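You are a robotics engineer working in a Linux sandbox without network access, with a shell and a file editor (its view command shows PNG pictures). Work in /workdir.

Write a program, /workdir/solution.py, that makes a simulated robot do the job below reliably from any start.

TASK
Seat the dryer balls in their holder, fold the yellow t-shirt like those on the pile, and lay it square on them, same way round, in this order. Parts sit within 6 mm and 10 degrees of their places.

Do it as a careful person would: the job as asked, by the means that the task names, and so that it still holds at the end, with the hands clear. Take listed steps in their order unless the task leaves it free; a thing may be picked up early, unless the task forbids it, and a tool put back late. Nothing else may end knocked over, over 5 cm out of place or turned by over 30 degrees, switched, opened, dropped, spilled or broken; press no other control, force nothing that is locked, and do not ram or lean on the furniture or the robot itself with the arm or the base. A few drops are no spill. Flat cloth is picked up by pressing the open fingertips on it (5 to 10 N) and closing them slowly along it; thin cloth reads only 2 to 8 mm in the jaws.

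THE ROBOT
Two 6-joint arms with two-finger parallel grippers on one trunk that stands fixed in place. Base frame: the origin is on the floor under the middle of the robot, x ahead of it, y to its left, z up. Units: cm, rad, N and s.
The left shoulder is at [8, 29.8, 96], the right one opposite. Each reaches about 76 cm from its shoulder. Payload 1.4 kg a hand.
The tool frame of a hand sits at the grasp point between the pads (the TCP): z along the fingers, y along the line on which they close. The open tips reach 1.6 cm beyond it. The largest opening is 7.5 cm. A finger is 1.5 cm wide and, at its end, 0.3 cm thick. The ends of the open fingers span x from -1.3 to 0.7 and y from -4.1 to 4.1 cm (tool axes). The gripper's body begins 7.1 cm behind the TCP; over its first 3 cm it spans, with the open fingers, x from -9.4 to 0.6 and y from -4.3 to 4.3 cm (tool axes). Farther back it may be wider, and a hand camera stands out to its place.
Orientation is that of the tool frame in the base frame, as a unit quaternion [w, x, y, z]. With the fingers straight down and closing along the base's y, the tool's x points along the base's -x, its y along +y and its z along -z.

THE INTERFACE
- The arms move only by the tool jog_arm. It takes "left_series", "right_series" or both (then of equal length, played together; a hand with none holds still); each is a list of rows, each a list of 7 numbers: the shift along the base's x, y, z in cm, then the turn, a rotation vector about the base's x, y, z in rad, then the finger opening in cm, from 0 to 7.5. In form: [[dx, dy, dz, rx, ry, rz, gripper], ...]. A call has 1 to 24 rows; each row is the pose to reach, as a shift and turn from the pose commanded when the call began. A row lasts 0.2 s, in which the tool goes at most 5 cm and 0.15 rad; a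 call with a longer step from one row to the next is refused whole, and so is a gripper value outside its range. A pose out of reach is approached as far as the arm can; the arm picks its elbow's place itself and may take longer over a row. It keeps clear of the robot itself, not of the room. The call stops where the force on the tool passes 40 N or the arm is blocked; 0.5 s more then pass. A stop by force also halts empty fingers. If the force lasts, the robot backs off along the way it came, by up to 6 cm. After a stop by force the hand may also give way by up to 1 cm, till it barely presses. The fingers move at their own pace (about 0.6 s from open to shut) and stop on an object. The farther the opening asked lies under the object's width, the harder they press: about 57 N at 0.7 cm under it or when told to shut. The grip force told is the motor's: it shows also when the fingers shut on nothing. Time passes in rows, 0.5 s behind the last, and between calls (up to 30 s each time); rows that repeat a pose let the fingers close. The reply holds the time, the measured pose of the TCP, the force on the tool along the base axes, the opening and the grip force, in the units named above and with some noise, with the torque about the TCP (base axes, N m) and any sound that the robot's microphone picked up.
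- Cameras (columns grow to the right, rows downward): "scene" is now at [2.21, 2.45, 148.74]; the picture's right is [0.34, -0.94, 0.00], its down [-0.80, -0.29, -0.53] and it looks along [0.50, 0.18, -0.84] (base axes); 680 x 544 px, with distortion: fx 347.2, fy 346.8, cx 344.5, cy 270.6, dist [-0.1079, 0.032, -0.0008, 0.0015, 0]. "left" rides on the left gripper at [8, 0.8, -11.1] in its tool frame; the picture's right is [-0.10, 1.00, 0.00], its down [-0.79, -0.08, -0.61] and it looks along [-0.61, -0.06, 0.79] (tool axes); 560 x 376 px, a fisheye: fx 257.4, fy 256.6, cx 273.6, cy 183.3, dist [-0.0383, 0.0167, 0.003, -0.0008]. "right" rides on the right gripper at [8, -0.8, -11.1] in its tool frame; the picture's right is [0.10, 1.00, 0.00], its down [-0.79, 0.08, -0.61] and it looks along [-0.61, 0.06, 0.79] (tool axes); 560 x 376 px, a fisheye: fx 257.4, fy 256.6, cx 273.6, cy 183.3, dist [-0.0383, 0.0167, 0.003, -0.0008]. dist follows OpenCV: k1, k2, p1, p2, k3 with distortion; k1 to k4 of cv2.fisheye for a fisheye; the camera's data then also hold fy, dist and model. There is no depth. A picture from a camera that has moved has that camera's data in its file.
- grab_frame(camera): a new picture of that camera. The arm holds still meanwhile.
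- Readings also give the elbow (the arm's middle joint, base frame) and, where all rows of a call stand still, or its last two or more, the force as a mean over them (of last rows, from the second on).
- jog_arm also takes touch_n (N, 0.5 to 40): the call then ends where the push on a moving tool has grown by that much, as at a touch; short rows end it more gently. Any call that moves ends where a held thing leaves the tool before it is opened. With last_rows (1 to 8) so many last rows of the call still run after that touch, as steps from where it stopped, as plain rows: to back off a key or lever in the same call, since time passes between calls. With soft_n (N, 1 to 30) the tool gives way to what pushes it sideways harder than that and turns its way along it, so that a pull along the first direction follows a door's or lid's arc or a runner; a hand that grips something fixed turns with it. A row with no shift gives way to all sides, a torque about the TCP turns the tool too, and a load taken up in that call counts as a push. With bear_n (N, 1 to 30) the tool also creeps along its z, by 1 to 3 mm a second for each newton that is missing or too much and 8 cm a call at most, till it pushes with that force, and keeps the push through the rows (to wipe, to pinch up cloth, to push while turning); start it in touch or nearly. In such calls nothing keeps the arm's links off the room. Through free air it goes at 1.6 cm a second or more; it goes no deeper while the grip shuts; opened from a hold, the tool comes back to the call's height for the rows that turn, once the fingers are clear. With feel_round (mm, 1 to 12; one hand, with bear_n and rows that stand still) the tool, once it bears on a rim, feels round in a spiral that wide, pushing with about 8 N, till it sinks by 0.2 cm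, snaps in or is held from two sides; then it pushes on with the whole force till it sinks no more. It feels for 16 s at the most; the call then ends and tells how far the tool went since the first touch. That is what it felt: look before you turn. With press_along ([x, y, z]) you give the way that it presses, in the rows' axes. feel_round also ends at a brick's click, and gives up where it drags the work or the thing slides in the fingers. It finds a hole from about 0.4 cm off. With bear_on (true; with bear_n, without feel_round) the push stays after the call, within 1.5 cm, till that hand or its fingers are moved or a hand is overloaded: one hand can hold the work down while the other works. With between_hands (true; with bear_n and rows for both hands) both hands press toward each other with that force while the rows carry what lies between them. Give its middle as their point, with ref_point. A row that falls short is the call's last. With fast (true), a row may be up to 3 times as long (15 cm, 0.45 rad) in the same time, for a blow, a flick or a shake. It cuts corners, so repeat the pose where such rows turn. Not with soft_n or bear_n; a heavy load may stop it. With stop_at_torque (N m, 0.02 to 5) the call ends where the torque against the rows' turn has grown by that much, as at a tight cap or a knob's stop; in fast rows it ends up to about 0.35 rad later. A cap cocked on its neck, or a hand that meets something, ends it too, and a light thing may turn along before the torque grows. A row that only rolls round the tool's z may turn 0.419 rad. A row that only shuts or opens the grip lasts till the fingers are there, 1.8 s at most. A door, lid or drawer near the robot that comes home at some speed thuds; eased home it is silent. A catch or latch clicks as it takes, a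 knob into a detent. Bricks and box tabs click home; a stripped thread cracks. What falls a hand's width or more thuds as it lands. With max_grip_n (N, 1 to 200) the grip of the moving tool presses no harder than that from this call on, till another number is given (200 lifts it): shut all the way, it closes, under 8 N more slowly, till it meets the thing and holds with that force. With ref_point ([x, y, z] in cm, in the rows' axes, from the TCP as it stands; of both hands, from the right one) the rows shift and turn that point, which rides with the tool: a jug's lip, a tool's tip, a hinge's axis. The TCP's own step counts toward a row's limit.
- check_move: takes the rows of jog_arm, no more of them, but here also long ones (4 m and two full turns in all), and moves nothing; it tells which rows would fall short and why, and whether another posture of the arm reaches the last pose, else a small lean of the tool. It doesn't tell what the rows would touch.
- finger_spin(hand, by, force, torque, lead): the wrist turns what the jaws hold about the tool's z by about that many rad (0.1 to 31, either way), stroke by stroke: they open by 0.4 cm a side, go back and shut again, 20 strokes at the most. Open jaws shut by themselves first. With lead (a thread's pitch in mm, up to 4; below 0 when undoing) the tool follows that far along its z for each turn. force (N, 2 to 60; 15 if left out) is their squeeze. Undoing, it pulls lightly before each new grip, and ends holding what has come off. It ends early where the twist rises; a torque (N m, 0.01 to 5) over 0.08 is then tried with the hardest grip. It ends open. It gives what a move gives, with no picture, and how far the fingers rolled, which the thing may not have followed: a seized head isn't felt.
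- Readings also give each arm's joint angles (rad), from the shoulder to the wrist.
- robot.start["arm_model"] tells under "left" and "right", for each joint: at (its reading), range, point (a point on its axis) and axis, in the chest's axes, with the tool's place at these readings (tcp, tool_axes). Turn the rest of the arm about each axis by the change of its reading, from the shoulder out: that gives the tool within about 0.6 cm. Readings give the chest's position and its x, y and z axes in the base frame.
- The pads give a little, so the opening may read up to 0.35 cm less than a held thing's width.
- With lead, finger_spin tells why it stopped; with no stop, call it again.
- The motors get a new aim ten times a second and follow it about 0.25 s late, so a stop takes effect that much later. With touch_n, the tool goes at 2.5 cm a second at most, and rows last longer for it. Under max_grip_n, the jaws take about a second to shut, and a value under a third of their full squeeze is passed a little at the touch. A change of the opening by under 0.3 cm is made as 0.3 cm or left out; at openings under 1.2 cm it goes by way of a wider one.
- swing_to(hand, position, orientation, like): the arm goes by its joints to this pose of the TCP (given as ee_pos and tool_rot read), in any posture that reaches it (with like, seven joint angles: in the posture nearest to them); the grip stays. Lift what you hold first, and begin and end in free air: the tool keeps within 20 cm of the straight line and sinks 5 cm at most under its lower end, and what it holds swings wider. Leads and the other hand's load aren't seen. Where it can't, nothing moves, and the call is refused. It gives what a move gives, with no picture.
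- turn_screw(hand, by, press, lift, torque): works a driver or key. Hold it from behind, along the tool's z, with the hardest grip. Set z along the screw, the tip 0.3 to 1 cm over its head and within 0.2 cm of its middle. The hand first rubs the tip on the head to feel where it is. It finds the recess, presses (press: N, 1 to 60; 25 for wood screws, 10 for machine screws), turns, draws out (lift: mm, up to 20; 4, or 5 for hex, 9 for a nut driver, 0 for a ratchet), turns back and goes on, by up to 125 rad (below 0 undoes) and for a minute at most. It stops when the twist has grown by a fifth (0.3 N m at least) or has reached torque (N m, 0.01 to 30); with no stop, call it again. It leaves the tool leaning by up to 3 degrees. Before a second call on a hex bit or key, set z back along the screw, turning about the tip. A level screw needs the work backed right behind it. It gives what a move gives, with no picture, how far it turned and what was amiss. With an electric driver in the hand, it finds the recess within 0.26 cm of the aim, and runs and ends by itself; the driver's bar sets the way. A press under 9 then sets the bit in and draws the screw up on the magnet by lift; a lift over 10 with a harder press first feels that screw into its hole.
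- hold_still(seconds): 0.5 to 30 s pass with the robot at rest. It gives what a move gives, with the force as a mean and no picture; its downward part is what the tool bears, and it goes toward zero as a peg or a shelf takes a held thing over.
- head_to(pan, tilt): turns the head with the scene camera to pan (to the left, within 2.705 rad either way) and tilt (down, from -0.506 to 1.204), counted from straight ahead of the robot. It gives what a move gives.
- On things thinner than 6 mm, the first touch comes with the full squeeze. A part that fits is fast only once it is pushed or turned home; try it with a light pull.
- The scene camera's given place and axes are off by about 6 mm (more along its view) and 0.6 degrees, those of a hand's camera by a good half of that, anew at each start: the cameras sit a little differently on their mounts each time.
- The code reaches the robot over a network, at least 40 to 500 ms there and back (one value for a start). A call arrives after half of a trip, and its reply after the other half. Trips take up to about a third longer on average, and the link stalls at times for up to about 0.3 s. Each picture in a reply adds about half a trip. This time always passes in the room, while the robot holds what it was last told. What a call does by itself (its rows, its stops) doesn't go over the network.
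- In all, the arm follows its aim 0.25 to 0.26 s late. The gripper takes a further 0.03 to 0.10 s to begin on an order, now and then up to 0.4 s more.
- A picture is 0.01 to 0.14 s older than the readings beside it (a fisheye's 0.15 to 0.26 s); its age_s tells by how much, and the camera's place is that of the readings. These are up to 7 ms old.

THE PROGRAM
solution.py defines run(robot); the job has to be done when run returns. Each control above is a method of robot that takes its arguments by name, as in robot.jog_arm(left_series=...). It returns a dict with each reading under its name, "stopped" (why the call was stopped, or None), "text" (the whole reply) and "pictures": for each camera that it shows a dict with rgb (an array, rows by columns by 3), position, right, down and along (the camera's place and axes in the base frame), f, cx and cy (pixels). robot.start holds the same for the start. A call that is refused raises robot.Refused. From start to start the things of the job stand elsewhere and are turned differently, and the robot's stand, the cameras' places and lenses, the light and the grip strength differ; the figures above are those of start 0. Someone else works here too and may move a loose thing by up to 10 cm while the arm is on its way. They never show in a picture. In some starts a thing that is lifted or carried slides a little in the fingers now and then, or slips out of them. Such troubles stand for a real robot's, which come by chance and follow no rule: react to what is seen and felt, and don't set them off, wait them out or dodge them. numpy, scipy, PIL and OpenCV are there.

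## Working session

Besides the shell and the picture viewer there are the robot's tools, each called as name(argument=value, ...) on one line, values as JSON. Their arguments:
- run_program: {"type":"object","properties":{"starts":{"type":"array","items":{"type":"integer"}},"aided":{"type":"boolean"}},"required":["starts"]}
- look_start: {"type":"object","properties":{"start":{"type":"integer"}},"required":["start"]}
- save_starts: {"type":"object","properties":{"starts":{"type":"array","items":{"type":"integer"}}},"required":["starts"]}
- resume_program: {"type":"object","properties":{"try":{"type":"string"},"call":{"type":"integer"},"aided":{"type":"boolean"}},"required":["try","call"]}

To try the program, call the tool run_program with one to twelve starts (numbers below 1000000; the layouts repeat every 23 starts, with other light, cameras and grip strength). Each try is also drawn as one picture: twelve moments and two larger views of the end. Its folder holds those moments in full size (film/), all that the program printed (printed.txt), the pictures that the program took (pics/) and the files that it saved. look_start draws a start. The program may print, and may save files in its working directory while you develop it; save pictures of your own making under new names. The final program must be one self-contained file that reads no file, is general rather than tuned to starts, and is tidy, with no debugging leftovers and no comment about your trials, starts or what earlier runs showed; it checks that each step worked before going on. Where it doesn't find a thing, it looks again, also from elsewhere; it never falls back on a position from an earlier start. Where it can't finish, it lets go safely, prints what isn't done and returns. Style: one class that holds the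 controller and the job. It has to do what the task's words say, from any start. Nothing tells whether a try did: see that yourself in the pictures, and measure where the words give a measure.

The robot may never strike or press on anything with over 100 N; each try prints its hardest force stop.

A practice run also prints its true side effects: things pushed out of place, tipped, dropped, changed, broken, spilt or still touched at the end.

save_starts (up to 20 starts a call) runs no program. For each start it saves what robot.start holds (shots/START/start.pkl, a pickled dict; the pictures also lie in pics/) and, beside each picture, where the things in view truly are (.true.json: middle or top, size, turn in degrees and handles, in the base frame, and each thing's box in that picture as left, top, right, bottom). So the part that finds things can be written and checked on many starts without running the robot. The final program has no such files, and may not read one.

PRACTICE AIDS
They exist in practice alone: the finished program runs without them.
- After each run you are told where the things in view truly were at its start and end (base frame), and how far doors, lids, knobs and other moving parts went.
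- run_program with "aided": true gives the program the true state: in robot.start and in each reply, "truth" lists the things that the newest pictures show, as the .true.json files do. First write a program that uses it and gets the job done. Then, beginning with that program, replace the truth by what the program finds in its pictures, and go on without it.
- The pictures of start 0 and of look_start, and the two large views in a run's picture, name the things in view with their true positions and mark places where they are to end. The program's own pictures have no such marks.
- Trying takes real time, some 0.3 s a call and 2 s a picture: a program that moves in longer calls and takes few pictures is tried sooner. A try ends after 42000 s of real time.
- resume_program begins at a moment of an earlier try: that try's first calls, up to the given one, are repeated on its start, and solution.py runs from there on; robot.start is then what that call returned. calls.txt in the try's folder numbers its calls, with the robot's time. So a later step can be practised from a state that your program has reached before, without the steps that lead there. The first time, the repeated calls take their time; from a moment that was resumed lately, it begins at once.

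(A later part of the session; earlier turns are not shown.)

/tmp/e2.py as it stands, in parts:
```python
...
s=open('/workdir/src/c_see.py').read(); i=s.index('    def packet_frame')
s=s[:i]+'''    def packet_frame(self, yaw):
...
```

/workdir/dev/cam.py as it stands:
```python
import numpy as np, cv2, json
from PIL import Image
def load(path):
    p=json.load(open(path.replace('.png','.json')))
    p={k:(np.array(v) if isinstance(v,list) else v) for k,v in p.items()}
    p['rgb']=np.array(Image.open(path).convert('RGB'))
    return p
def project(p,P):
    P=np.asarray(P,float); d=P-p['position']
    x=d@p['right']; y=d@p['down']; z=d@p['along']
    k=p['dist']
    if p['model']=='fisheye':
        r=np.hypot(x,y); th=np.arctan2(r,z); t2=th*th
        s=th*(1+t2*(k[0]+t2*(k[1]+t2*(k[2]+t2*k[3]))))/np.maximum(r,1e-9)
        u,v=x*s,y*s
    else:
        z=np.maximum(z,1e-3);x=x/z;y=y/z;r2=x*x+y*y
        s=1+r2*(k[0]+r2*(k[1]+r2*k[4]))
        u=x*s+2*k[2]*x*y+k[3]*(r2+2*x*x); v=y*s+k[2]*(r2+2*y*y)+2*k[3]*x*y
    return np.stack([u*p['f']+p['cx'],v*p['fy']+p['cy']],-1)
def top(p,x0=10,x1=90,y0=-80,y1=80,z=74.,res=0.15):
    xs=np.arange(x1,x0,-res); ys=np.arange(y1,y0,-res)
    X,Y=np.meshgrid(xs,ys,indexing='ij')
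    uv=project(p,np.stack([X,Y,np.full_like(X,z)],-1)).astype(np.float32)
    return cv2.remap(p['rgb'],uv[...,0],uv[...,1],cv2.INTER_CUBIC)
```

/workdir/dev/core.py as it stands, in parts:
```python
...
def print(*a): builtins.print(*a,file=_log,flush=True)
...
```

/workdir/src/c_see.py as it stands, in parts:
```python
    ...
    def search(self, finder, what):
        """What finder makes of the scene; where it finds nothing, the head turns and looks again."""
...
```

View /tmp/b.png

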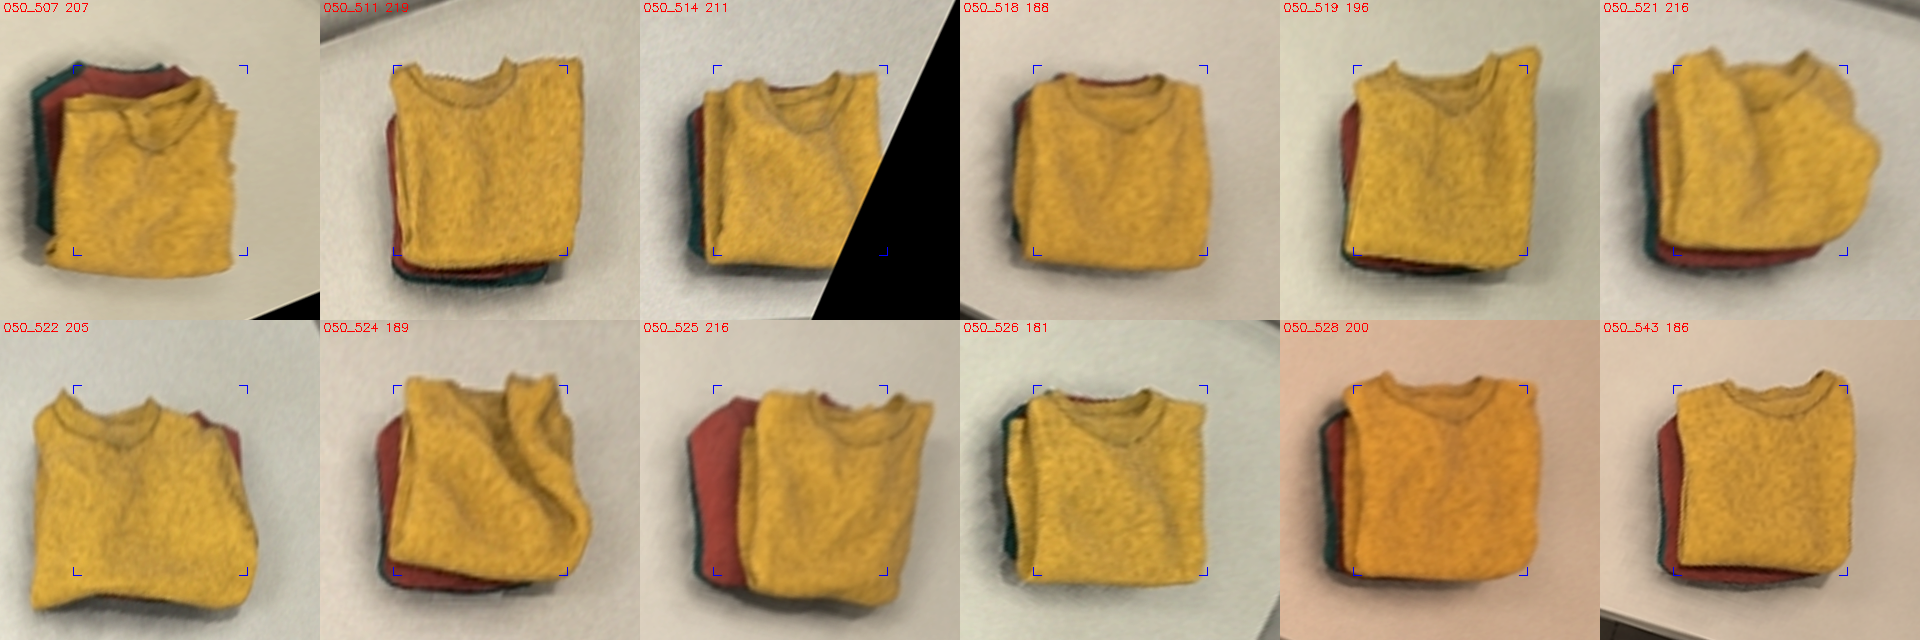

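View /tmp/a.png

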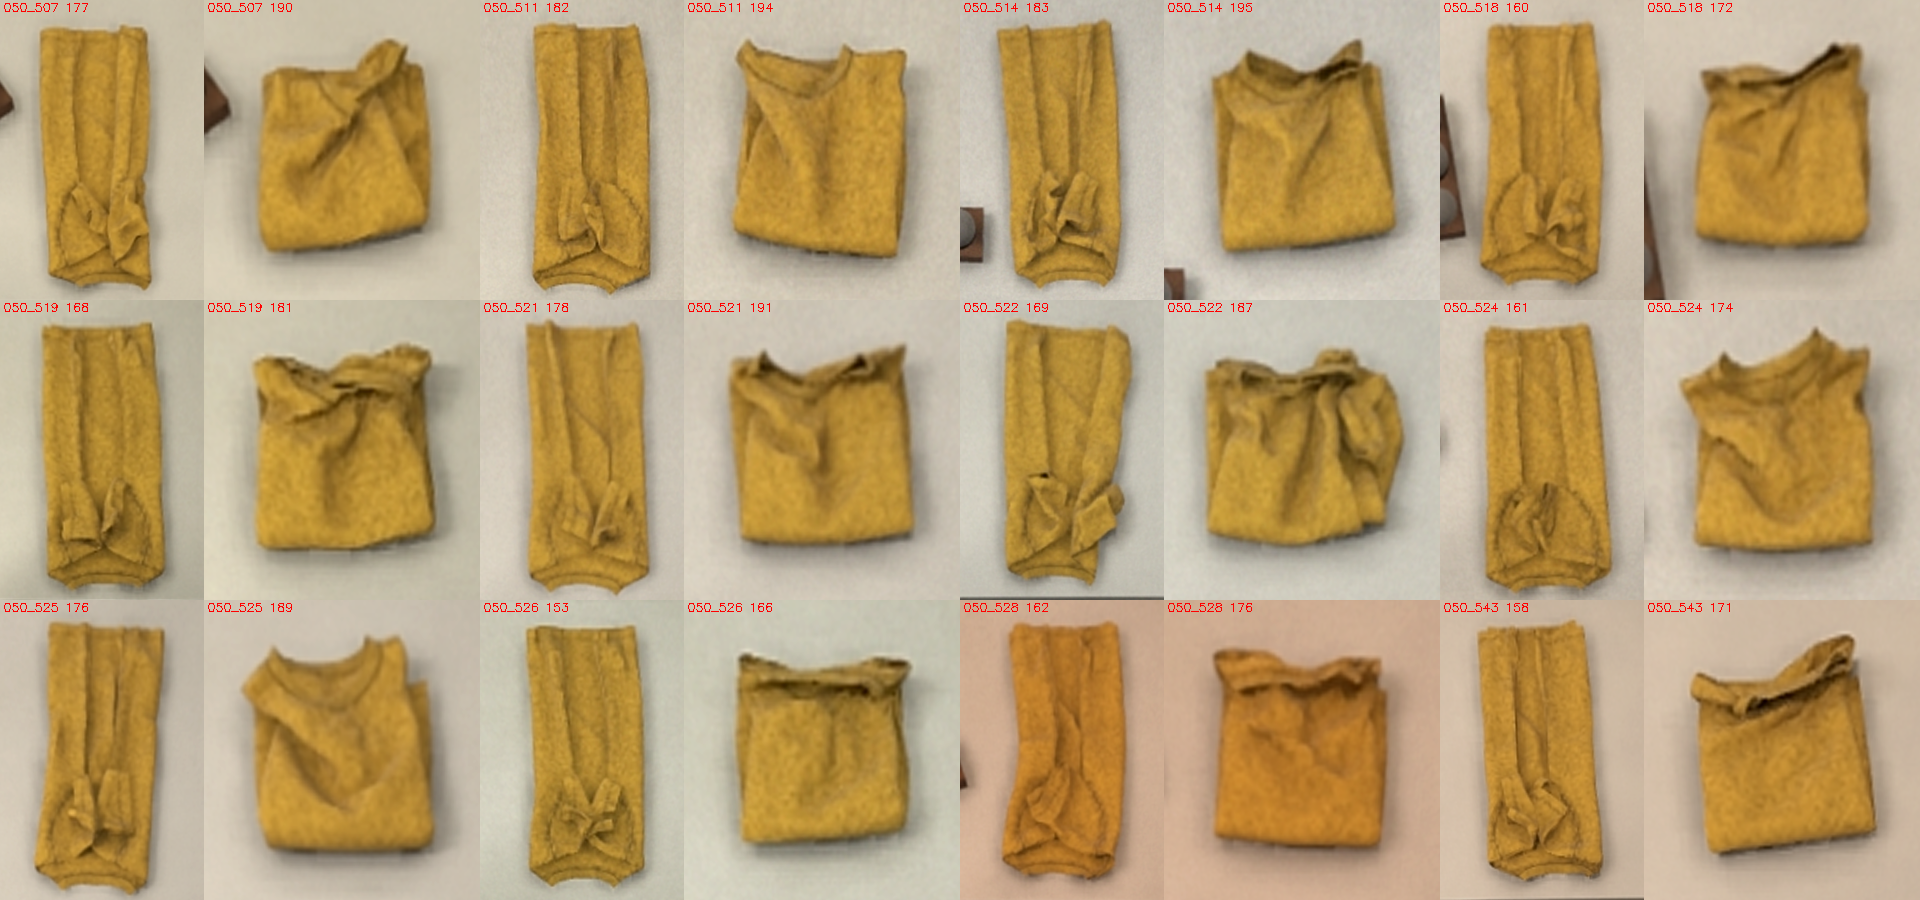

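```bash
cd /workdir && S=260 python3 dev/tow.py 050_start507 050_start521 050_start524 050_start525 050_start522; for s in 507 521 524 525; do sed -n '/tow bend/,$p' runs/050_start$s/log.txt | grep -vE 'LOOK|packet|RESULT' | cut -c1-150 | head -22; done
```

```text
  tow bend 4 0.4 ok True len 59.84 max x 52.97 r 59.2
DRAG [ 45.4 -10.4] [ 49.2 -75.3] turn 29.3 lift 14.5
  stance [(-41, 0, 33)] gap 99 cost 0.0
  shift right [-0.5  1.1] + [-0.6 -0.3] n 218 cost 0.1
  touch right [45.1 -9.1 75.1] target [44.9 -9.3 73.5] goal [44.4 -9.5] [-1.9, -3.1, 5.6]
  closed right 347.2 [45.2 -8.9 75.2] [-0.2, -0.2, 4.9] 0.65
  drawn True 356.8 [(array([ 48.6, -73.8,  81.8]), 0.61, [3.0, -2.4, 0.0])]
WATCH [2.6 3.6] 8.31 19.23 18.68
  drawn True 359.5 [(array([ 45.7, -77.6,  81.7]), 0.44, [-1.9, 2.7, 1.4])]
WATCH [-1.3  1.7] 3.98 18.87 18.6
  drawn True 362.1 [(array([ 44.6, -77.7,  81.7]), 0.44, [-1.1, 3.0, 1.5])]
WATCH [-2.   1.8] 0.89 19.24 19.01
WATCH [-2.3  1.7] 0.01 19.85 18.74
FAILED the t-shirt does not lie square on the pile
  tow bend 4 0.4 ok True len 60.73 max x 69.64 r 65.35
DRAG [45.  -9.4] [ 57.4 -61.9] turn 11.97 lift 14.5
  stance [(-43, 0, 33)] gap 99 cost 0.0
  shift right [-0.5 -0.1] + [-0.1  0. ] n 228 cost 0.26
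  touch right [44.6 -9.4 75. ] target [44.5 -9.5 73.5] goal [44.6 -9.4] [-3.1, -1.9, 7.9]
  closed right 325.2 [45.1 -8.7 75.1] [-0.3, -0.5, 7.5] 0.37
  drawn True 334.7 [(array([ 57.2, -61.6,  81.3]), 0.34, [-3.6, 2.4, -0.1])]
WATCH [2.2 0.1] -2.91 19.26 22.51
  drawn True 337.2 [(array([ 57. , -63.5,  80.9]), 0.34, [4.6, -2.7, 0.7])]
WATCH [ 1.4 -1.3] 2.83 19.75 22.19
WATCH [ 1.4 -1.4] 5.24 20.04 22.01
PULL left [ 53.  -48.4] [ 52.3 -46.1]
  stance [(53, 10, 10)] gap 99 cost 1.0
  shift right [-0.5 -0.1] + [-0.6 -1.7] n 111 cost 0.21
  touch right [ 52.6 -48.6  79. ] target [ 52.5 -48.5  77.8] goal [ 52.1 -50. ] [0.6, -1.1, 4.5]
  closed right 352.5 [ 52.6 -50.3  78.9] [1.2, 0.4, 5.3] 0.17
  drawn True 355.1 [(array([ 51.7, -48. ,  80.4]), 0.17, [1.9, -0.5, -0.6])]
WATCH [ 0.7 -0.4] 2.08 20.02 22.19
  tow bend 4 0.4 ok True len 51.06 max x 62.09 r 56.23
DRAG [45.  -9.2] [ 43.3 -47.6] turn -7.13 lift 14.5
  stance [(-46, 0, 0)] gap 99 cost 0.0
  shift right [0.2 1.6] + [-0.4 -0.1] n 230 cost 0.21
  touch right [45.4 -7.3 75. ] target [45.2 -7.6 73.5] goal [44.9 -7.6] [-1.8, -0.9, 4.8]
  closed right 292.9 [45.4 -7.1 75.1] [-0.5, -0.3, 3.7] 0.68
  drawn True 302.5 [(array([ 43.3, -45.8,  80.4]), 0.4, [1.8, -0.5, 0.4])]
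WATCH [1.5 0.8] -5.84 21.42 18.33
  drawn True 305.0 [(array([ 42.8, -48. ,  80.3]), 0.4, [1.2, -0.5, 0.6])]
WATCH [ 0.2 -0.6] -1.96 20.62 19.04
WATCH [-0. -1.] -1.1 20.72 20.14
  tow bend 4 0.4 ok True len 50.94 max x 64.11 r 58.11
DRAG [46.2 -3.8] [ 49.9 -47.6] turn 8.43 lift 14.5
  stance [(-46, 0, 3)] gap 99 cost 0.0
  shift right [-0.8  0.2] + [ 0.6 -0.3] n 231 cost 0.19
  touch right [45.8 -3.2 74.7] target [45.4 -3.6 73.6] goal [46.2 -3.7] [-1.0, -0.3, 3.7]
  closed right 323.9 [46.9 -2.9 74.7] [-1.2, -0.4, 5.5] 0.5
  drawn True 333.6 [(array([ 50.1, -47.3,  79.9]), 0.42, [5.5, -1.5, -0.2])]
WATCH [ 2.6 -2.4] -14.17 21.64 18.0
  drawn True 336.2 [(array([ 52.1, -49.6,  80.3]), 0.42, [-3.8, 2.6, -0.3])]
WATCH [ 2.9 -3.6] 4.83 21.78 19.18
  drawn True 338.7 [(array([ 51.4, -48.8,  80.2]), 0.42, [2.9, -0.8, -0.1])]
WATCH [ 2.7 -3.7] 1.74 22.12 18.86
WATCH [ 2.  -3.2] -6.61 20.12 17.92
PULL left [ 49.4 -37.6] [ 45.6 -38. ]
  stance [(69, 0, 0)] gap 99 cost 0.0
  shift right [-0.4  0.1] + [-0.2  0.8] n 107 cost 0.16
  touch right [ 49.1 -37.6  78.7] target [ 49.  -37.5  77.5] goal [ 48.8 -36.7] [-1.0, 0.8, 6.8]
  closed right 358.0 [ 49.7 -37.5  78.7] [-0.7, 0.0, 4.2] 0.72
  drawn True 360.6 [(array([ 45.1, -37.6,  79.6]), 0.7, [2.2, -0.2, -0.3])]
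WATCH [-1.8 -2.8] -5.02 21.03 18.4
FAILED the t-shirt does not lie square on the pile
```

View /tmp/a.png

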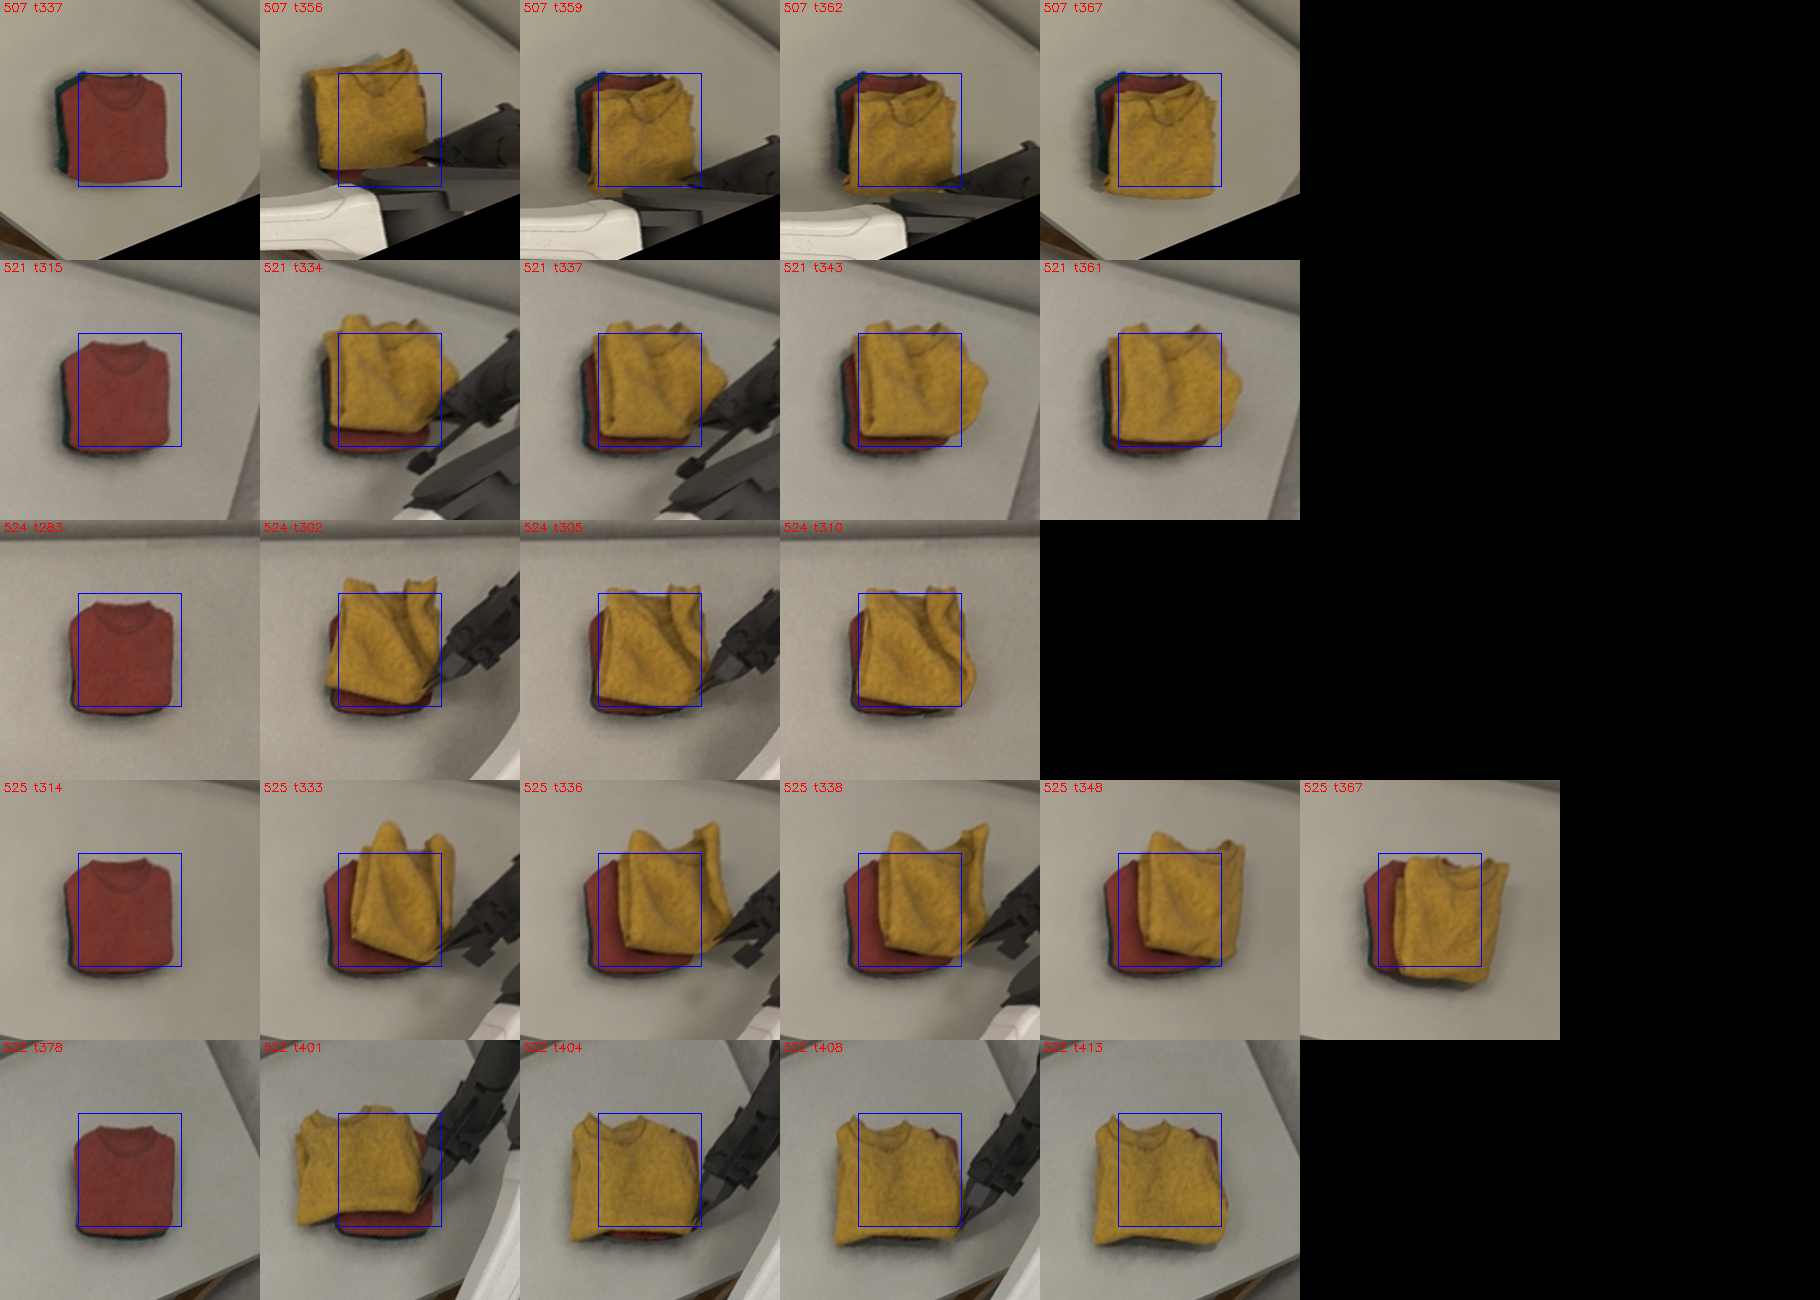

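```bash
cd /workdir && cat > dev/resp.py <<'E'
import sys,glob,re,os
import numpy as np
np.set_printoptions(precision=2,suppress=True,linewidth=150)
num=lambda s:np.array(s.split(),float)
R=[];P=[];F=[]
for d in [d for r in sys.argv[1:] for d in sorted(glob.glob(f'/workdir/runs/{r}*'))]:
    log=open(d+'/log.txt').read()
    if 'DRAG' not in log: continue
    w=np.radians(float(re.findall(r'pile \[.*?\] (\S+)',log)[-1])); M=np.array([[np.cos(w),np.sin(w)],[-np.sin(w),np.cos(w)]]); U=np.array([[1,1],[1,-1]])/2**.5
    L=log[log.rindex('DRAG'):].splitlines(); tip=prev=last=None; pull=None; name=os.path.basename(d)[9:]
    for l in L:
        if l.startswith('PULL'): pull=l.split()[1]
        if 'closed' in l and pull: prev=num(re.search(r'\[(.*?)\]',l)[1])
        if 'drawn' in l: tip=num(re.search(r'array\(\[(.*?)\]',l)[1].replace(',',' '))
        if l.startswith('WATCH'):
            m=re.match(r'WATCH \[(.*?)\] (\S+) (\S+) (\S+)',l); s=np.r_[U@num(m[1]),float(m[2])]
            if last is None: F.append((name,s,float(re.search(r'turn (\S+)',L[0])[1])))
            if last is not None and tip is not None and prev is not None:
                (P if pull else R).append((name,pull,last,U@M@(tip-prev)[:2],s-last))
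            if tip is not None: prev=tip
            tip=None; last=s; pull=None
X=np.array([r[3] for r in R]); Y=np.array([r[4] for r in R]); S=np.array([r[2] for r in R])
for nm,A in (('du dv',X),('du dv 1',np.c_[X,np.ones(len(X))]),('du dv th*du',np.c_[X,X[:,0]*S[:,2]/57])):
    B=np.linalg.lstsq(A,Y,rcond=None)[0]; print(nm,len(X),'\n',B.T,(Y-A@B).std(0))
for p in P: print(p[0],p[1],'state',p[2],'move',p[3],'delta',p[4])
f=np.array([np.r_[x[1],x[2]] for x in F]); print('first',f.mean(0),f.std(0)); print(np.corrcoef(f.T))
print(' '.join('%s:%.1f,%.1f,%.0f'%(x[0],*x[1]) for x in F))
E
python3 dev/resp.py 046 047 048 049 050
```

```text
du dv 60 
 [[ 0.91  0.03]
 [ 0.02  0.33]
 [-0.63  4.38]] [0.26 0.22 3.57]
du dv 1 60 
 [[ 0.8   0.06 -0.27]
 [-0.01  0.35 -0.08]
 [-0.61  4.37  0.05]] [0.22 0.22 3.56]
du dv th*du 60 
 [[ 0.91  0.02  0.03]
 [ 0.02  0.33  0.01]
 [-0.69  4.22  1.54]] [0.26 0.22 3.55]
439 left state [-1.91  6.43 -5.79] move [ 0.52 -7.41] delta [ 0.35 -5.02 -7.23]
439 left state [ -1.56   1.41 -13.02] move [-0.36 -1.66] delta [-0.14 -1.56  2.51]
441 left state [-0.71  2.69  0.6 ] move [ 0.9  -3.28] delta [ 0.71 -2.4  -0.44]
442 left state [-1.56  1.27 -6.84] move [ 0.26 -1.43] delta [ 0.   -0.71  0.72]
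446 left state [-1.34  1.91 -2.64] move [ 0.87 -2.43] delta [ 0.   -1.13 -4.11]
452 left state [-0.35  3.89 -0.44] move [ 0.37 -3.56] delta [ 0.71 -3.68  0.29]
459 left state [-0.57  1.84 -1.39] move [ 0.23 -2.55] delta [ 0.21 -1.91  4.46]
460 left state [-0.92  1.63 -1.13] move [ 0.81 -1.83] delta [ 0.07 -1.06 -3.67]
462 left state [-0.99  1.27 -0.94] move [ 0.53 -2.49] delta [ 0.42 -2.26 -1.02]
469 left state [-1.48  1.63  0.79] move [ 1.72 -2.26] delta [ 0.57 -1.7  -7.7 ]
477 left state [-2.19  1.48  1.19] move [ 2.6 -2.2] delta [  0.92  -1.34 -10.7 ]
481 left state [-0.07  2.33 -3.37] move [-0.61 -3.02] delta [-0.57 -2.97  4.12]
491 left state [-1.06  2.33  1.41] move [ 0.54 -2.68] delta [-0.21 -1.48 -2.17]
506 left state [-1.56  3.96  0.43] move [-0.04 -4.22] delta [-0.28 -2.83  4.69]
512 left state [-0.07  1.48  1.08] move [ 0.03 -2.08] delta [-0.71 -1.13 -0.09]
527 left state [-0.57  4.24 -2.29] move [-1.27 -4.37] delta [-1.27 -3.25  9.92]
511 left state [-0.85  1.84 -1.21] move [-0.52 -2.06] delta [-0.14 -1.41  4.54]
521 left state [0.   1.98 5.24] move [ 1.57 -1.91] delta [ 0.21 -1.2  -3.16]
525 left state [-0.85  3.68 -6.61] move [-2.54 -3.84] delta [-2.4  -2.97  1.59]
528 left state [-0.14  1.27  0.97] move [ 0.31 -2.  ] delta [ 0.07 -1.2  -1.67]
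first [ 0.94  0.46 -1.41  4.29] [ 1.47  1.43  8.63 20.21]
[[ 1.   -0.53  0.36  0.08]
 [-0.53  1.   -0.6   0.1 ]
 [ 0.36 -0.6   1.    0.39]
 [ 0.08  0.1   0.39  1.  ]]
437:0.2,-1.2,-10 438:3.0,-0.6,4 439:-0.8,5.0,-41 441:-0.4,2.5,-4 442:-0.0,0.6,-6 445:-0.7,1.0,-1 446:-1.4,1.6,-9 449:-0.8,0.6,-2 452:1.1,3.2,-9 453:1.3,-0.8,-3 456:1.0,1.0,-0 459:-0.1,1.6,-5 460:0.0,0.7,-9 462:-0.9,1.2,-0 463:0.5,0.9,2 464:0.6,0.4,-3 466:0.0,-0.7,4 467:-2.2,0.9,1 468:0.8,-0.5,1 469:-1.4,1.6,0 470:0.5,0.4,-6 474:-0.1,-0.8,8 477:-2.1,1.6,1 481:-0.1,2.3,-2 484:1.1,-0.2,7 488:1.3,-0.6,-1 491:-0.8,1.2,-9 495:1.5,-0.8,7 496:0.8,1.0,-3 498:4.8,-1.3,11 499:1.6,-1.6,-2 501:3.0,-1.7,4 502:1.7,0.1,-4 503:1.2,-0.1,-1 505:2.8,-0.9,6 506:1.4,0.8,-27 508:0.3,1.7,9 509:2.9,-0.4,1 510:1.7,-0.6,1 512:1.8,2.1,5 513:0.6,1.1,5 515:0.6,-0.1,-0 516:0.8,0.5,-4 517:0.8,-1.1,5 520:2.9,0.1,14 523:0.1,-0.7,-0 527:0.2,3.2,-15 507:4.4,-0.7,8 511:2.6,1.1,-8 514:1.3,-0.8,4 518:1.1,-0.8,5 519:1.3,0.6,4 521:1.6,1.5,-3 522:4.6,-3.2,4 524:1.6,0.5,-6 525:0.1,3.5,-14 526:2.3,-1.1,6 528:1.6,1.3,-0 543:2.3,1.1,-0
```

```bash
cd /workdir; wc -l src/*.py; grep -n "def " src/d_job.py
```

```text
  276 src/a_head.py
  332 src/b_move.py
  338 src/c_see.py
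  556 src/d_job.py
 1502 total
4:    def survey(self):
16:    def seat_balls(self):
26:    def fetch_ball(self):
47:    def grip_rot(hand, place, yaw):
53:    def holds_ball(self, hand):
56:    def take_ball(self, hand, ball, clutter):
58:        def crowding(yaw):
81:    def seat_ball(self, index):
92:    def set_ball_down(self, hand, centre, rot):
101:    def choose_lane(self):
105:        def cost(place):
116:    def turn_heap(self):
139:    def lay_out(self, spots, across, profile, yaws, away, width=3.5):
157:    def shake_out_heap(self):
169:    def hang_by_sleeves(self, first):
184:    def hang_by_hem(self):
196:    def side_edge(self, frame, hand, low, high):
201:    def stroke_sleeve(self, frame, side, extent):
229:    def lies_flat(self):
234:    def open_sleeves(self, frame):
245:    def spread_shirt(self):
263:    def fold_spots(self, frame, side):
272:    def fold_routes(self, frame, side, spots, lines):
289:    def draw_fold_in(self, frame, side, poses, lines):
314:    def fold_side(self, frame, side, lines):
338:    def bring_near(self, frame, hand, spot, gap):
350:    def fold_sides(self):
373:    def shoulder_spots(self, frame):
384:    def fold_in_half(self, frame):
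416:    def fold_shirt(self):
430:    def corner_of_fold(self, packet, side, centre):
437:    def landing(goal, back):
441:    def look_at_stack(self):
449:    def drag_onto_pile(self, packet):
473:    def correction(packet, back):
477:    def square_on_pile(self, poses, back):
489:    def gain_of_pull(self, packet, side):
495:    def pull_into_place(self, packet, side):
506:    def stack_shirt(self):
527:    def let_go(self):
538:    def run(self):
554:def trial(job, steps): return steps  #DBG
555:def run(robot):
```

```bash
cd /workdir; cat src/a_head.py
```

```text
"""Seat the dryer balls, fold the yellow t-shirt and lay it on the pile.

Lengths are in cm and angles in degrees. Things are located with the scene camera; just before a
hand takes or sets down something, its own camera tells how far its readings are off at that place.
A hand's position is that of the middle of its fingertips.
"""
import itertools
from types import SimpleNamespace
import os, time, builtins  #DBG

import cv2
import numpy as np
from scipy import ndimage
from scipy.spatial import cKDTree
from scipy.spatial.transform import Rotation as Rot

HANDS = ('left', 'right')
SIDE = {'left': 1, 'right': -1}
OTHER = {'left': 'right', 'right': 'left'}
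UP = np.array([0., 0., 1.])
TIP = np.array([-0.3, 0., 1.6])  # middle of the fingertips, tool axes
DOWN = Rot.from_matrix(np.diag([-1., 1., -1.]))
# Outer corners of the gripper's body and of its camera, from the fingertips.
BULK = np.array([[10, 0, -11.5], [-9.1, 4.3, -8.7], [-9.1, -4.3, -8.7], [0.9, 4.3, -8.7], [0.9, -4.3, -8.7]])
# Spheres round a hand that must keep off the trunk's upper corner and the upper arm.
HAND_SPHERES = np.array([[-2.8, 0, -3], [8.5, 0, -13.4], [-4.4, 0, -8.1]])
HAND_RADII, TRUNK_CORNER, UPPER_ARM = (7.9, 4.2, 9.5), (14.3, 41, 84.3), (10.3, 30)
# Radii round the points that posture gives along an arm, which must keep off the other arm's.
ARM_RADII = np.array([8.2, 5.9, 4.8, 5.6, 4, 6.8, 5, 1.5, 3.9])
JOINT_RANGES = np.array([[-2.58, 3.01], [-1.53, 2.05], [0.035, 3.05],
                         [-1.535, 1.535], [0.035, 3.10], [-2.059, 2.059]])
HEAD_TILT = 0.95
# How far below a touch to aim for a press of some 6 N, by the distance from the shoulder.
PRESS_DEPTH = ((32, 46, 58, 63), (1.0, 1.5, 2.6, 3.1))
DROOP = ((46, 62), (0.3, 1.2))  # how far the fingertips hang below their reading, likewise

TABLE, TABLE_DEPTH = 74.0, 52.0
BALL_RADIUS, BALL_Z, SEATED_Z = 2.42, TABLE + 2.35, TABLE + 2.9
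HOLDER_HALF, HOLDER_TOP = (10.0, 3.6), TABLE + 2.1
CUPS, CUP_RADIUS = np.array([[-6.4, 0], [0, 0], [6.4, 0]]), 2.55
BALL_GRIP, BALL_TO_TIP = 4.0, np.array([0, 0, 0.9])
PILE_TOP = TABLE + 4.1
# Half the outline of a folded shirt, from the collar round to the fold.
FOLDED_OUTLINE = [(8.9, 0), (9.3, 4.4), (8.3, 6), (7.2, 8), (5.8, 8.7), (2, 8.6), (-3, 8.2),
                  (-7.8, 8.2), (-8.8, 6.8), (-9.4, 3), (-9.6, 0)]
# A spread shirt's outline without the sleeve: along the hem and one side, and from shoulder to neck.
BODY_OUTLINE = [(0, -7), (0, 13.5), (20, 14)], [(32.5, 13), (37.3, 5), (36.3, 2), (36.3, -2), (37.3, -5)]
SHIRT_WIDTH, SHIRT_LENGTH, SHIRT_AREA = 28.0, 37.5, 1095.0
HEM_LINE, SLEEVE_LINE = 8.1, 8.7  # from the shirt's middle to a side's fold, at either end
DRAWBAR = 11.0  # from the hand to where a half-lifted folded shirt drags
np.set_printoptions(precision=1, suppress=True, linewidth=170)  #DBG
_log = open('log.txt', 'a') if '_start' in os.getcwd() else None  #DBG
START = int(os.getcwd().split('_start')[1]) if '_start' in os.getcwd() else 0  #DBG
def note(*a): builtins.print(*[round(float(x), 2) if isinstance(x, (float, np.floating)) else x for x in a], file=_log, flush=True)  #DBG


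def vec(*values):
    return np.array(values, float)


def at(point, z):
    return vec(point[0], point[1], z)


def level(points, z):
    """Points of the plane, raised to the height z."""
    return np.concatenate([points, np.broadcast_to(z, points.shape[:-1])[..., None]], -1)


def norm(v):
    return np.linalg.norm(v, axis=-1)


def unit(v):
    return v / np.maximum(norm(v), 1e-9)[..., None]


def perp(u):
    return vec(-u[1], u[0])


def heading(u):
    return np.degrees(np.arctan2(u[1], u[0]))


def toward(angle):
    return vec(np.cos(np.radians(angle)), np.sin(np.radians(angle)))


def wrap(angle):
    return (angle + 180) % 360 - 180


def grid(half, step):
    """Offsets that fill a square, one a row."""
    line = np.arange(-half, half + step / 2, step)
    return np.stack(np.meshgrid(line, line), -1).reshape(-1, 2)


def placed(points, centre, yaw):
    """Points given along and across a thing, in the base frame."""
    u = toward(yaw)
    return centre + np.asarray(points, float) @ np.array([u, perp(u)])


def along_line(corners):
    """Points about 1 cm apart along a line of corners, and the direction of the line at each."""
    points, directions = [], []
    for a, b in zip(np.array(corners, float), np.array(corners[1:], float)):
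        count = int(np.ceil(norm(b - a)))
        points += [a + (b - a) * (k + 0.5) / count for k in range(count)]
        directions += [unit(b - a)] * count
    return np.array(points), np.array(directions)


def arc(start, end, height, angles):
    """Places between start and end, with their heights, on a bow that rises that high."""
    middle, radius = (start + end) / 2, (start - end) / 2
    return [(middle + radius * toward(t)[0], 0.8 + (height - 0.8) * toward(t)[1]) for t in angles]


def about_z(angle):
    return Rot.from_euler('z', angle, degrees=True)


def leaning(tilt, direction):
    """The turn that swings a hanging tool's tips out in the given direction."""
    return Rot.from_rotvec(at(-perp(toward(direction)), 0) * np.radians(tilt))


def orient(yaw, tilt=0.0):
    """Fingers down, closing across the direction yaw and tilted out along it."""
    return leaning(tilt, yaw) * about_z(yaw) * DOWN


def tilt_of(rot):
    return np.degrees(np.arccos(np.clip(-rot.apply(UP)[2], -1, 1)))


def shoulder(hand):
    return vec(6, 30 * SIDE[hand], 96)


def azimuth(hand, point):
    return heading(point[:2] - shoulder(hand)[:2])


def distance(hand, points):
    return norm(points[..., :2] - shoulder(hand)[:2])


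def posture(hand, tip, rot):
    """The arm's margin to its limits (below zero: out of reach) and points along its body."""
    upper, fore = 26.4, 25.224
    axes, side, origin = rot.as_matrix(), SIDE[hand], shoulder(hand)
    wrist = tip - axes @ (TIP + vec(4.4, 0, 16.63)) - origin
    out = unit(at(wrist, 0))
    across, z = at(perp(out), 0), axes[:, 2]
    pitch = np.arctan2(-z[2], z @ out)
    pitch += 2 * np.pi * (pitch < -2.0)
    radius, height = wrist @ out - 2 - 7.4 * np.cos(pitch), wrist[2] + 7.4 * np.sin(pitch)
    span = np.hypot(radius, height)
    if span > upper + fore - 0.05:
        return -1, None
    bend = np.arccos(np.clip((span ** 2 - upper ** 2 - fore ** 2) / (2 * upper * fore), -1, 1))
    lift = np.arctan2(radius, height) - np.arctan2(fore * np.sin(bend), upper + fore * np.cos(bend))
    zero = np.cross(across, UP * np.sin(pitch) - out * np.cos(pitch))
    joints = vec(-side * np.arctan2(out[1], out[0]), lift, bend + 0.2402,
                 pitch - lift - bend - 0.2402 + np.pi / 2,
                 np.pi / 2 + side * np.arcsin(np.clip(z @ across, -1, 1)),
                 -side * np.arctan2(np.cross(zero, -axes[:, 0]) @ z, -zero @ axes[:, 0]))
    margin = min(np.min(joints - JOINT_RANGES[:, 0]), np.min(JOINT_RANGES[:, 1] - joints),
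                 (upper + fore - span) / 25)
    elbow = origin + out * (2 + upper * np.sin(lift)) + UP * upper * np.cos(lift)
    forearm = origin + out * (2 + radius) + UP * height - elbow
    body = [elbow + forearm * k for k in (0, 0.25, 0.5, 0.75, 1)]
    body += [tip + axes @ k for k in ([-4.5, 0, -17.5], [-3, 0, -10], [8, 0, -12], [0, 0, -3])]
    return margin, np.array(body)


def trunk_gap(tip, rot):
    """How far a hand stays from the robot's trunk and upper arms."""
    centres = abs(tip + rot.apply(HAND_SPHERES))
    gaps = np.minimum(norm(np.maximum(centres - TRUNK_CORNER, 0)), norm(centres[:, :2] - UPPER_ARM))
    return np.min(gaps - HAND_RADII)


def within_reach(hand, tip, rot):
    """The orientation, tilted away from the shoulder as little as reach needs; else None."""
    best, found = 0.03, None
    for tilt in range(0, 110, 3):
        tilted = leaning(tilt, azimuth(hand, tip)) * rot
        margin = posture(hand, tip, tilted)[0]
        if margin > 0.1:
            return tilted
        if margin > best + 0.004:
            best, found = margin, tilted
    return found


def towing_path(start, first, goal, last, allowed):
    """Points and headings for a hand that tows a thing, turning it from heading first to last.

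    The thing's tail follows a curve, which is flattened till the hand keeps to the points allowed to it.
    """
    t, begin = np.linspace(0, 1, 400)[:, None], start - DRAWBAR * toward(first)
    for slack, bend in itertools.product((4, 10, 16, 22), (0.4, 0.32, 0.24)):
        end = goal - DRAWBAR * toward(last + slack)
        span = norm(end - begin)
        tail = ((1 - t) ** 3 * begin + 3 * t * (1 - t) ** 2 * (begin + 0.2 * span * toward(first))
                + 3 * t * t * (1 - t) * (end - bend * span * toward(last + slack)) + t ** 3 * end)
        ahead = unit(np.gradient(tail, axis=0))
        points = tail + DRAWBAR * ahead
        if allowed(points).all():
            break
    gone = np.r_[0, np.cumsum(norm(np.diff(points, axis=0)))]
    picks = np.searchsorted(gone, np.linspace(0, gone[-1] - 1e-6, 11))
    note('  tow bend', slack, bend, 'ok', allowed(points).all(), 'len', gone[-1], 'max x', points[:, 0].max(), 'r', distance('right', points).max())  #DBG
    return points[picks], heading(ahead[picks].T), gone[picks]


def project(picture, points):
    """Pixel positions of points in the base frame."""
    rays = np.asarray(points, float) - picture['position']
    x, y, z = (rays @ picture[axis] for axis in ('right', 'down', 'along'))
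    k = picture['dist']
    if picture['model'] == 'fisheye':
        radius = np.maximum(np.hypot(x, y), 1e-9)
        angle = np.arctan2(radius, z)
        scale = angle * np.polyval([k[3], k[2], k[1], k[0], 1], angle ** 2) / radius
        u, v = x * scale, y * scale
    else:
        x, y = x / np.maximum(z, 1e-3), y / np.maximum(z, 1e-3)
        r2 = x * x + y * y
        scale = np.polyval([k[4], k[1], k[0], 1], r2)
        u = x * scale + 2 * k[2] * x * y + k[3] * (r2 + 2 * x * x)
        v = y * scale + k[2] * (r2 + 2 * y * y) + 2 * k[3] * x * y
    return np.stack([u * picture['f'] + picture['cx'], v * picture['fy'] + picture['cy']], -1)


def sample(picture, layer, points):
    """What a layer of the picture holds where the points appear; NaN outside the picture."""
    pixels = project(picture, points)
    flat = pixels.reshape(-1, 2).astype(np.float32)
    padded = np.resize(flat, (len(flat) // 1000 + 1, 1000, 2))
    values = cv2.remap(picture[layer], padded, None, cv2.INTER_LINEAR, borderValue=(np.nan,) * 4)
    depth = picture[layer].shape[2:]
    return values.reshape(-1, *depth)[:len(flat)].reshape(*pixels.shape[:-1], *depth)


def develop(picture, hidden=None):
    """Adds colour layers, taken relative to the table's grey so that the light drops out."""
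    log = np.log(cv2.GaussianBlur(picture['rgb'].astype(np.float32), (0, 0), 0.6) + 6)
    colour = np.dstack([log[..., 0] - log[..., 1], log[..., 1] - log[..., 2], log[..., 1]])
    grey = (abs(colour[..., 0] - 0.1) < 0.35) & (abs(colour[..., 1] - 0.1) < 0.4)
    if grey.any():
        grey &= colour[..., 2] >= np.percentile(colour[..., 2][grey], 60)
        colour -= np.median(colour[grey], 0)
    red, yellow, _ = np.moveaxis(colour, -1, 0)
    layers = {
        'colour': colour,
        'yellow': (yellow > 0.4) & (red < 0.65 * yellow) & (red > -0.1),
        'wood': np.clip((red - 0.06) / 0.16, 0, 1) * (yellow < 1.5 * red) * (yellow > 0.35 * red),
        'red': np.clip((red - 0.15) / 0.4, 0, 1) * (yellow < 0.4 * red)}
    for name, layer in layers.items():
        layers[name] = layer.astype(np.float32)
        if hidden is not None:
            layers[name][hidden] = np.nan
    return {**picture, **layers}


def from_above(picture, layer, low, high, z, step):
    """A layer redrawn as seen from above on the level z, and the place of each of its cells."""
    xy = np.stack(np.meshgrid(np.arange(low[0], high[0], step), np.arange(low[1], high[1], step),
                              indexing='ij'), -1)
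    return sample(picture, layer, level(xy, z)), xy
```

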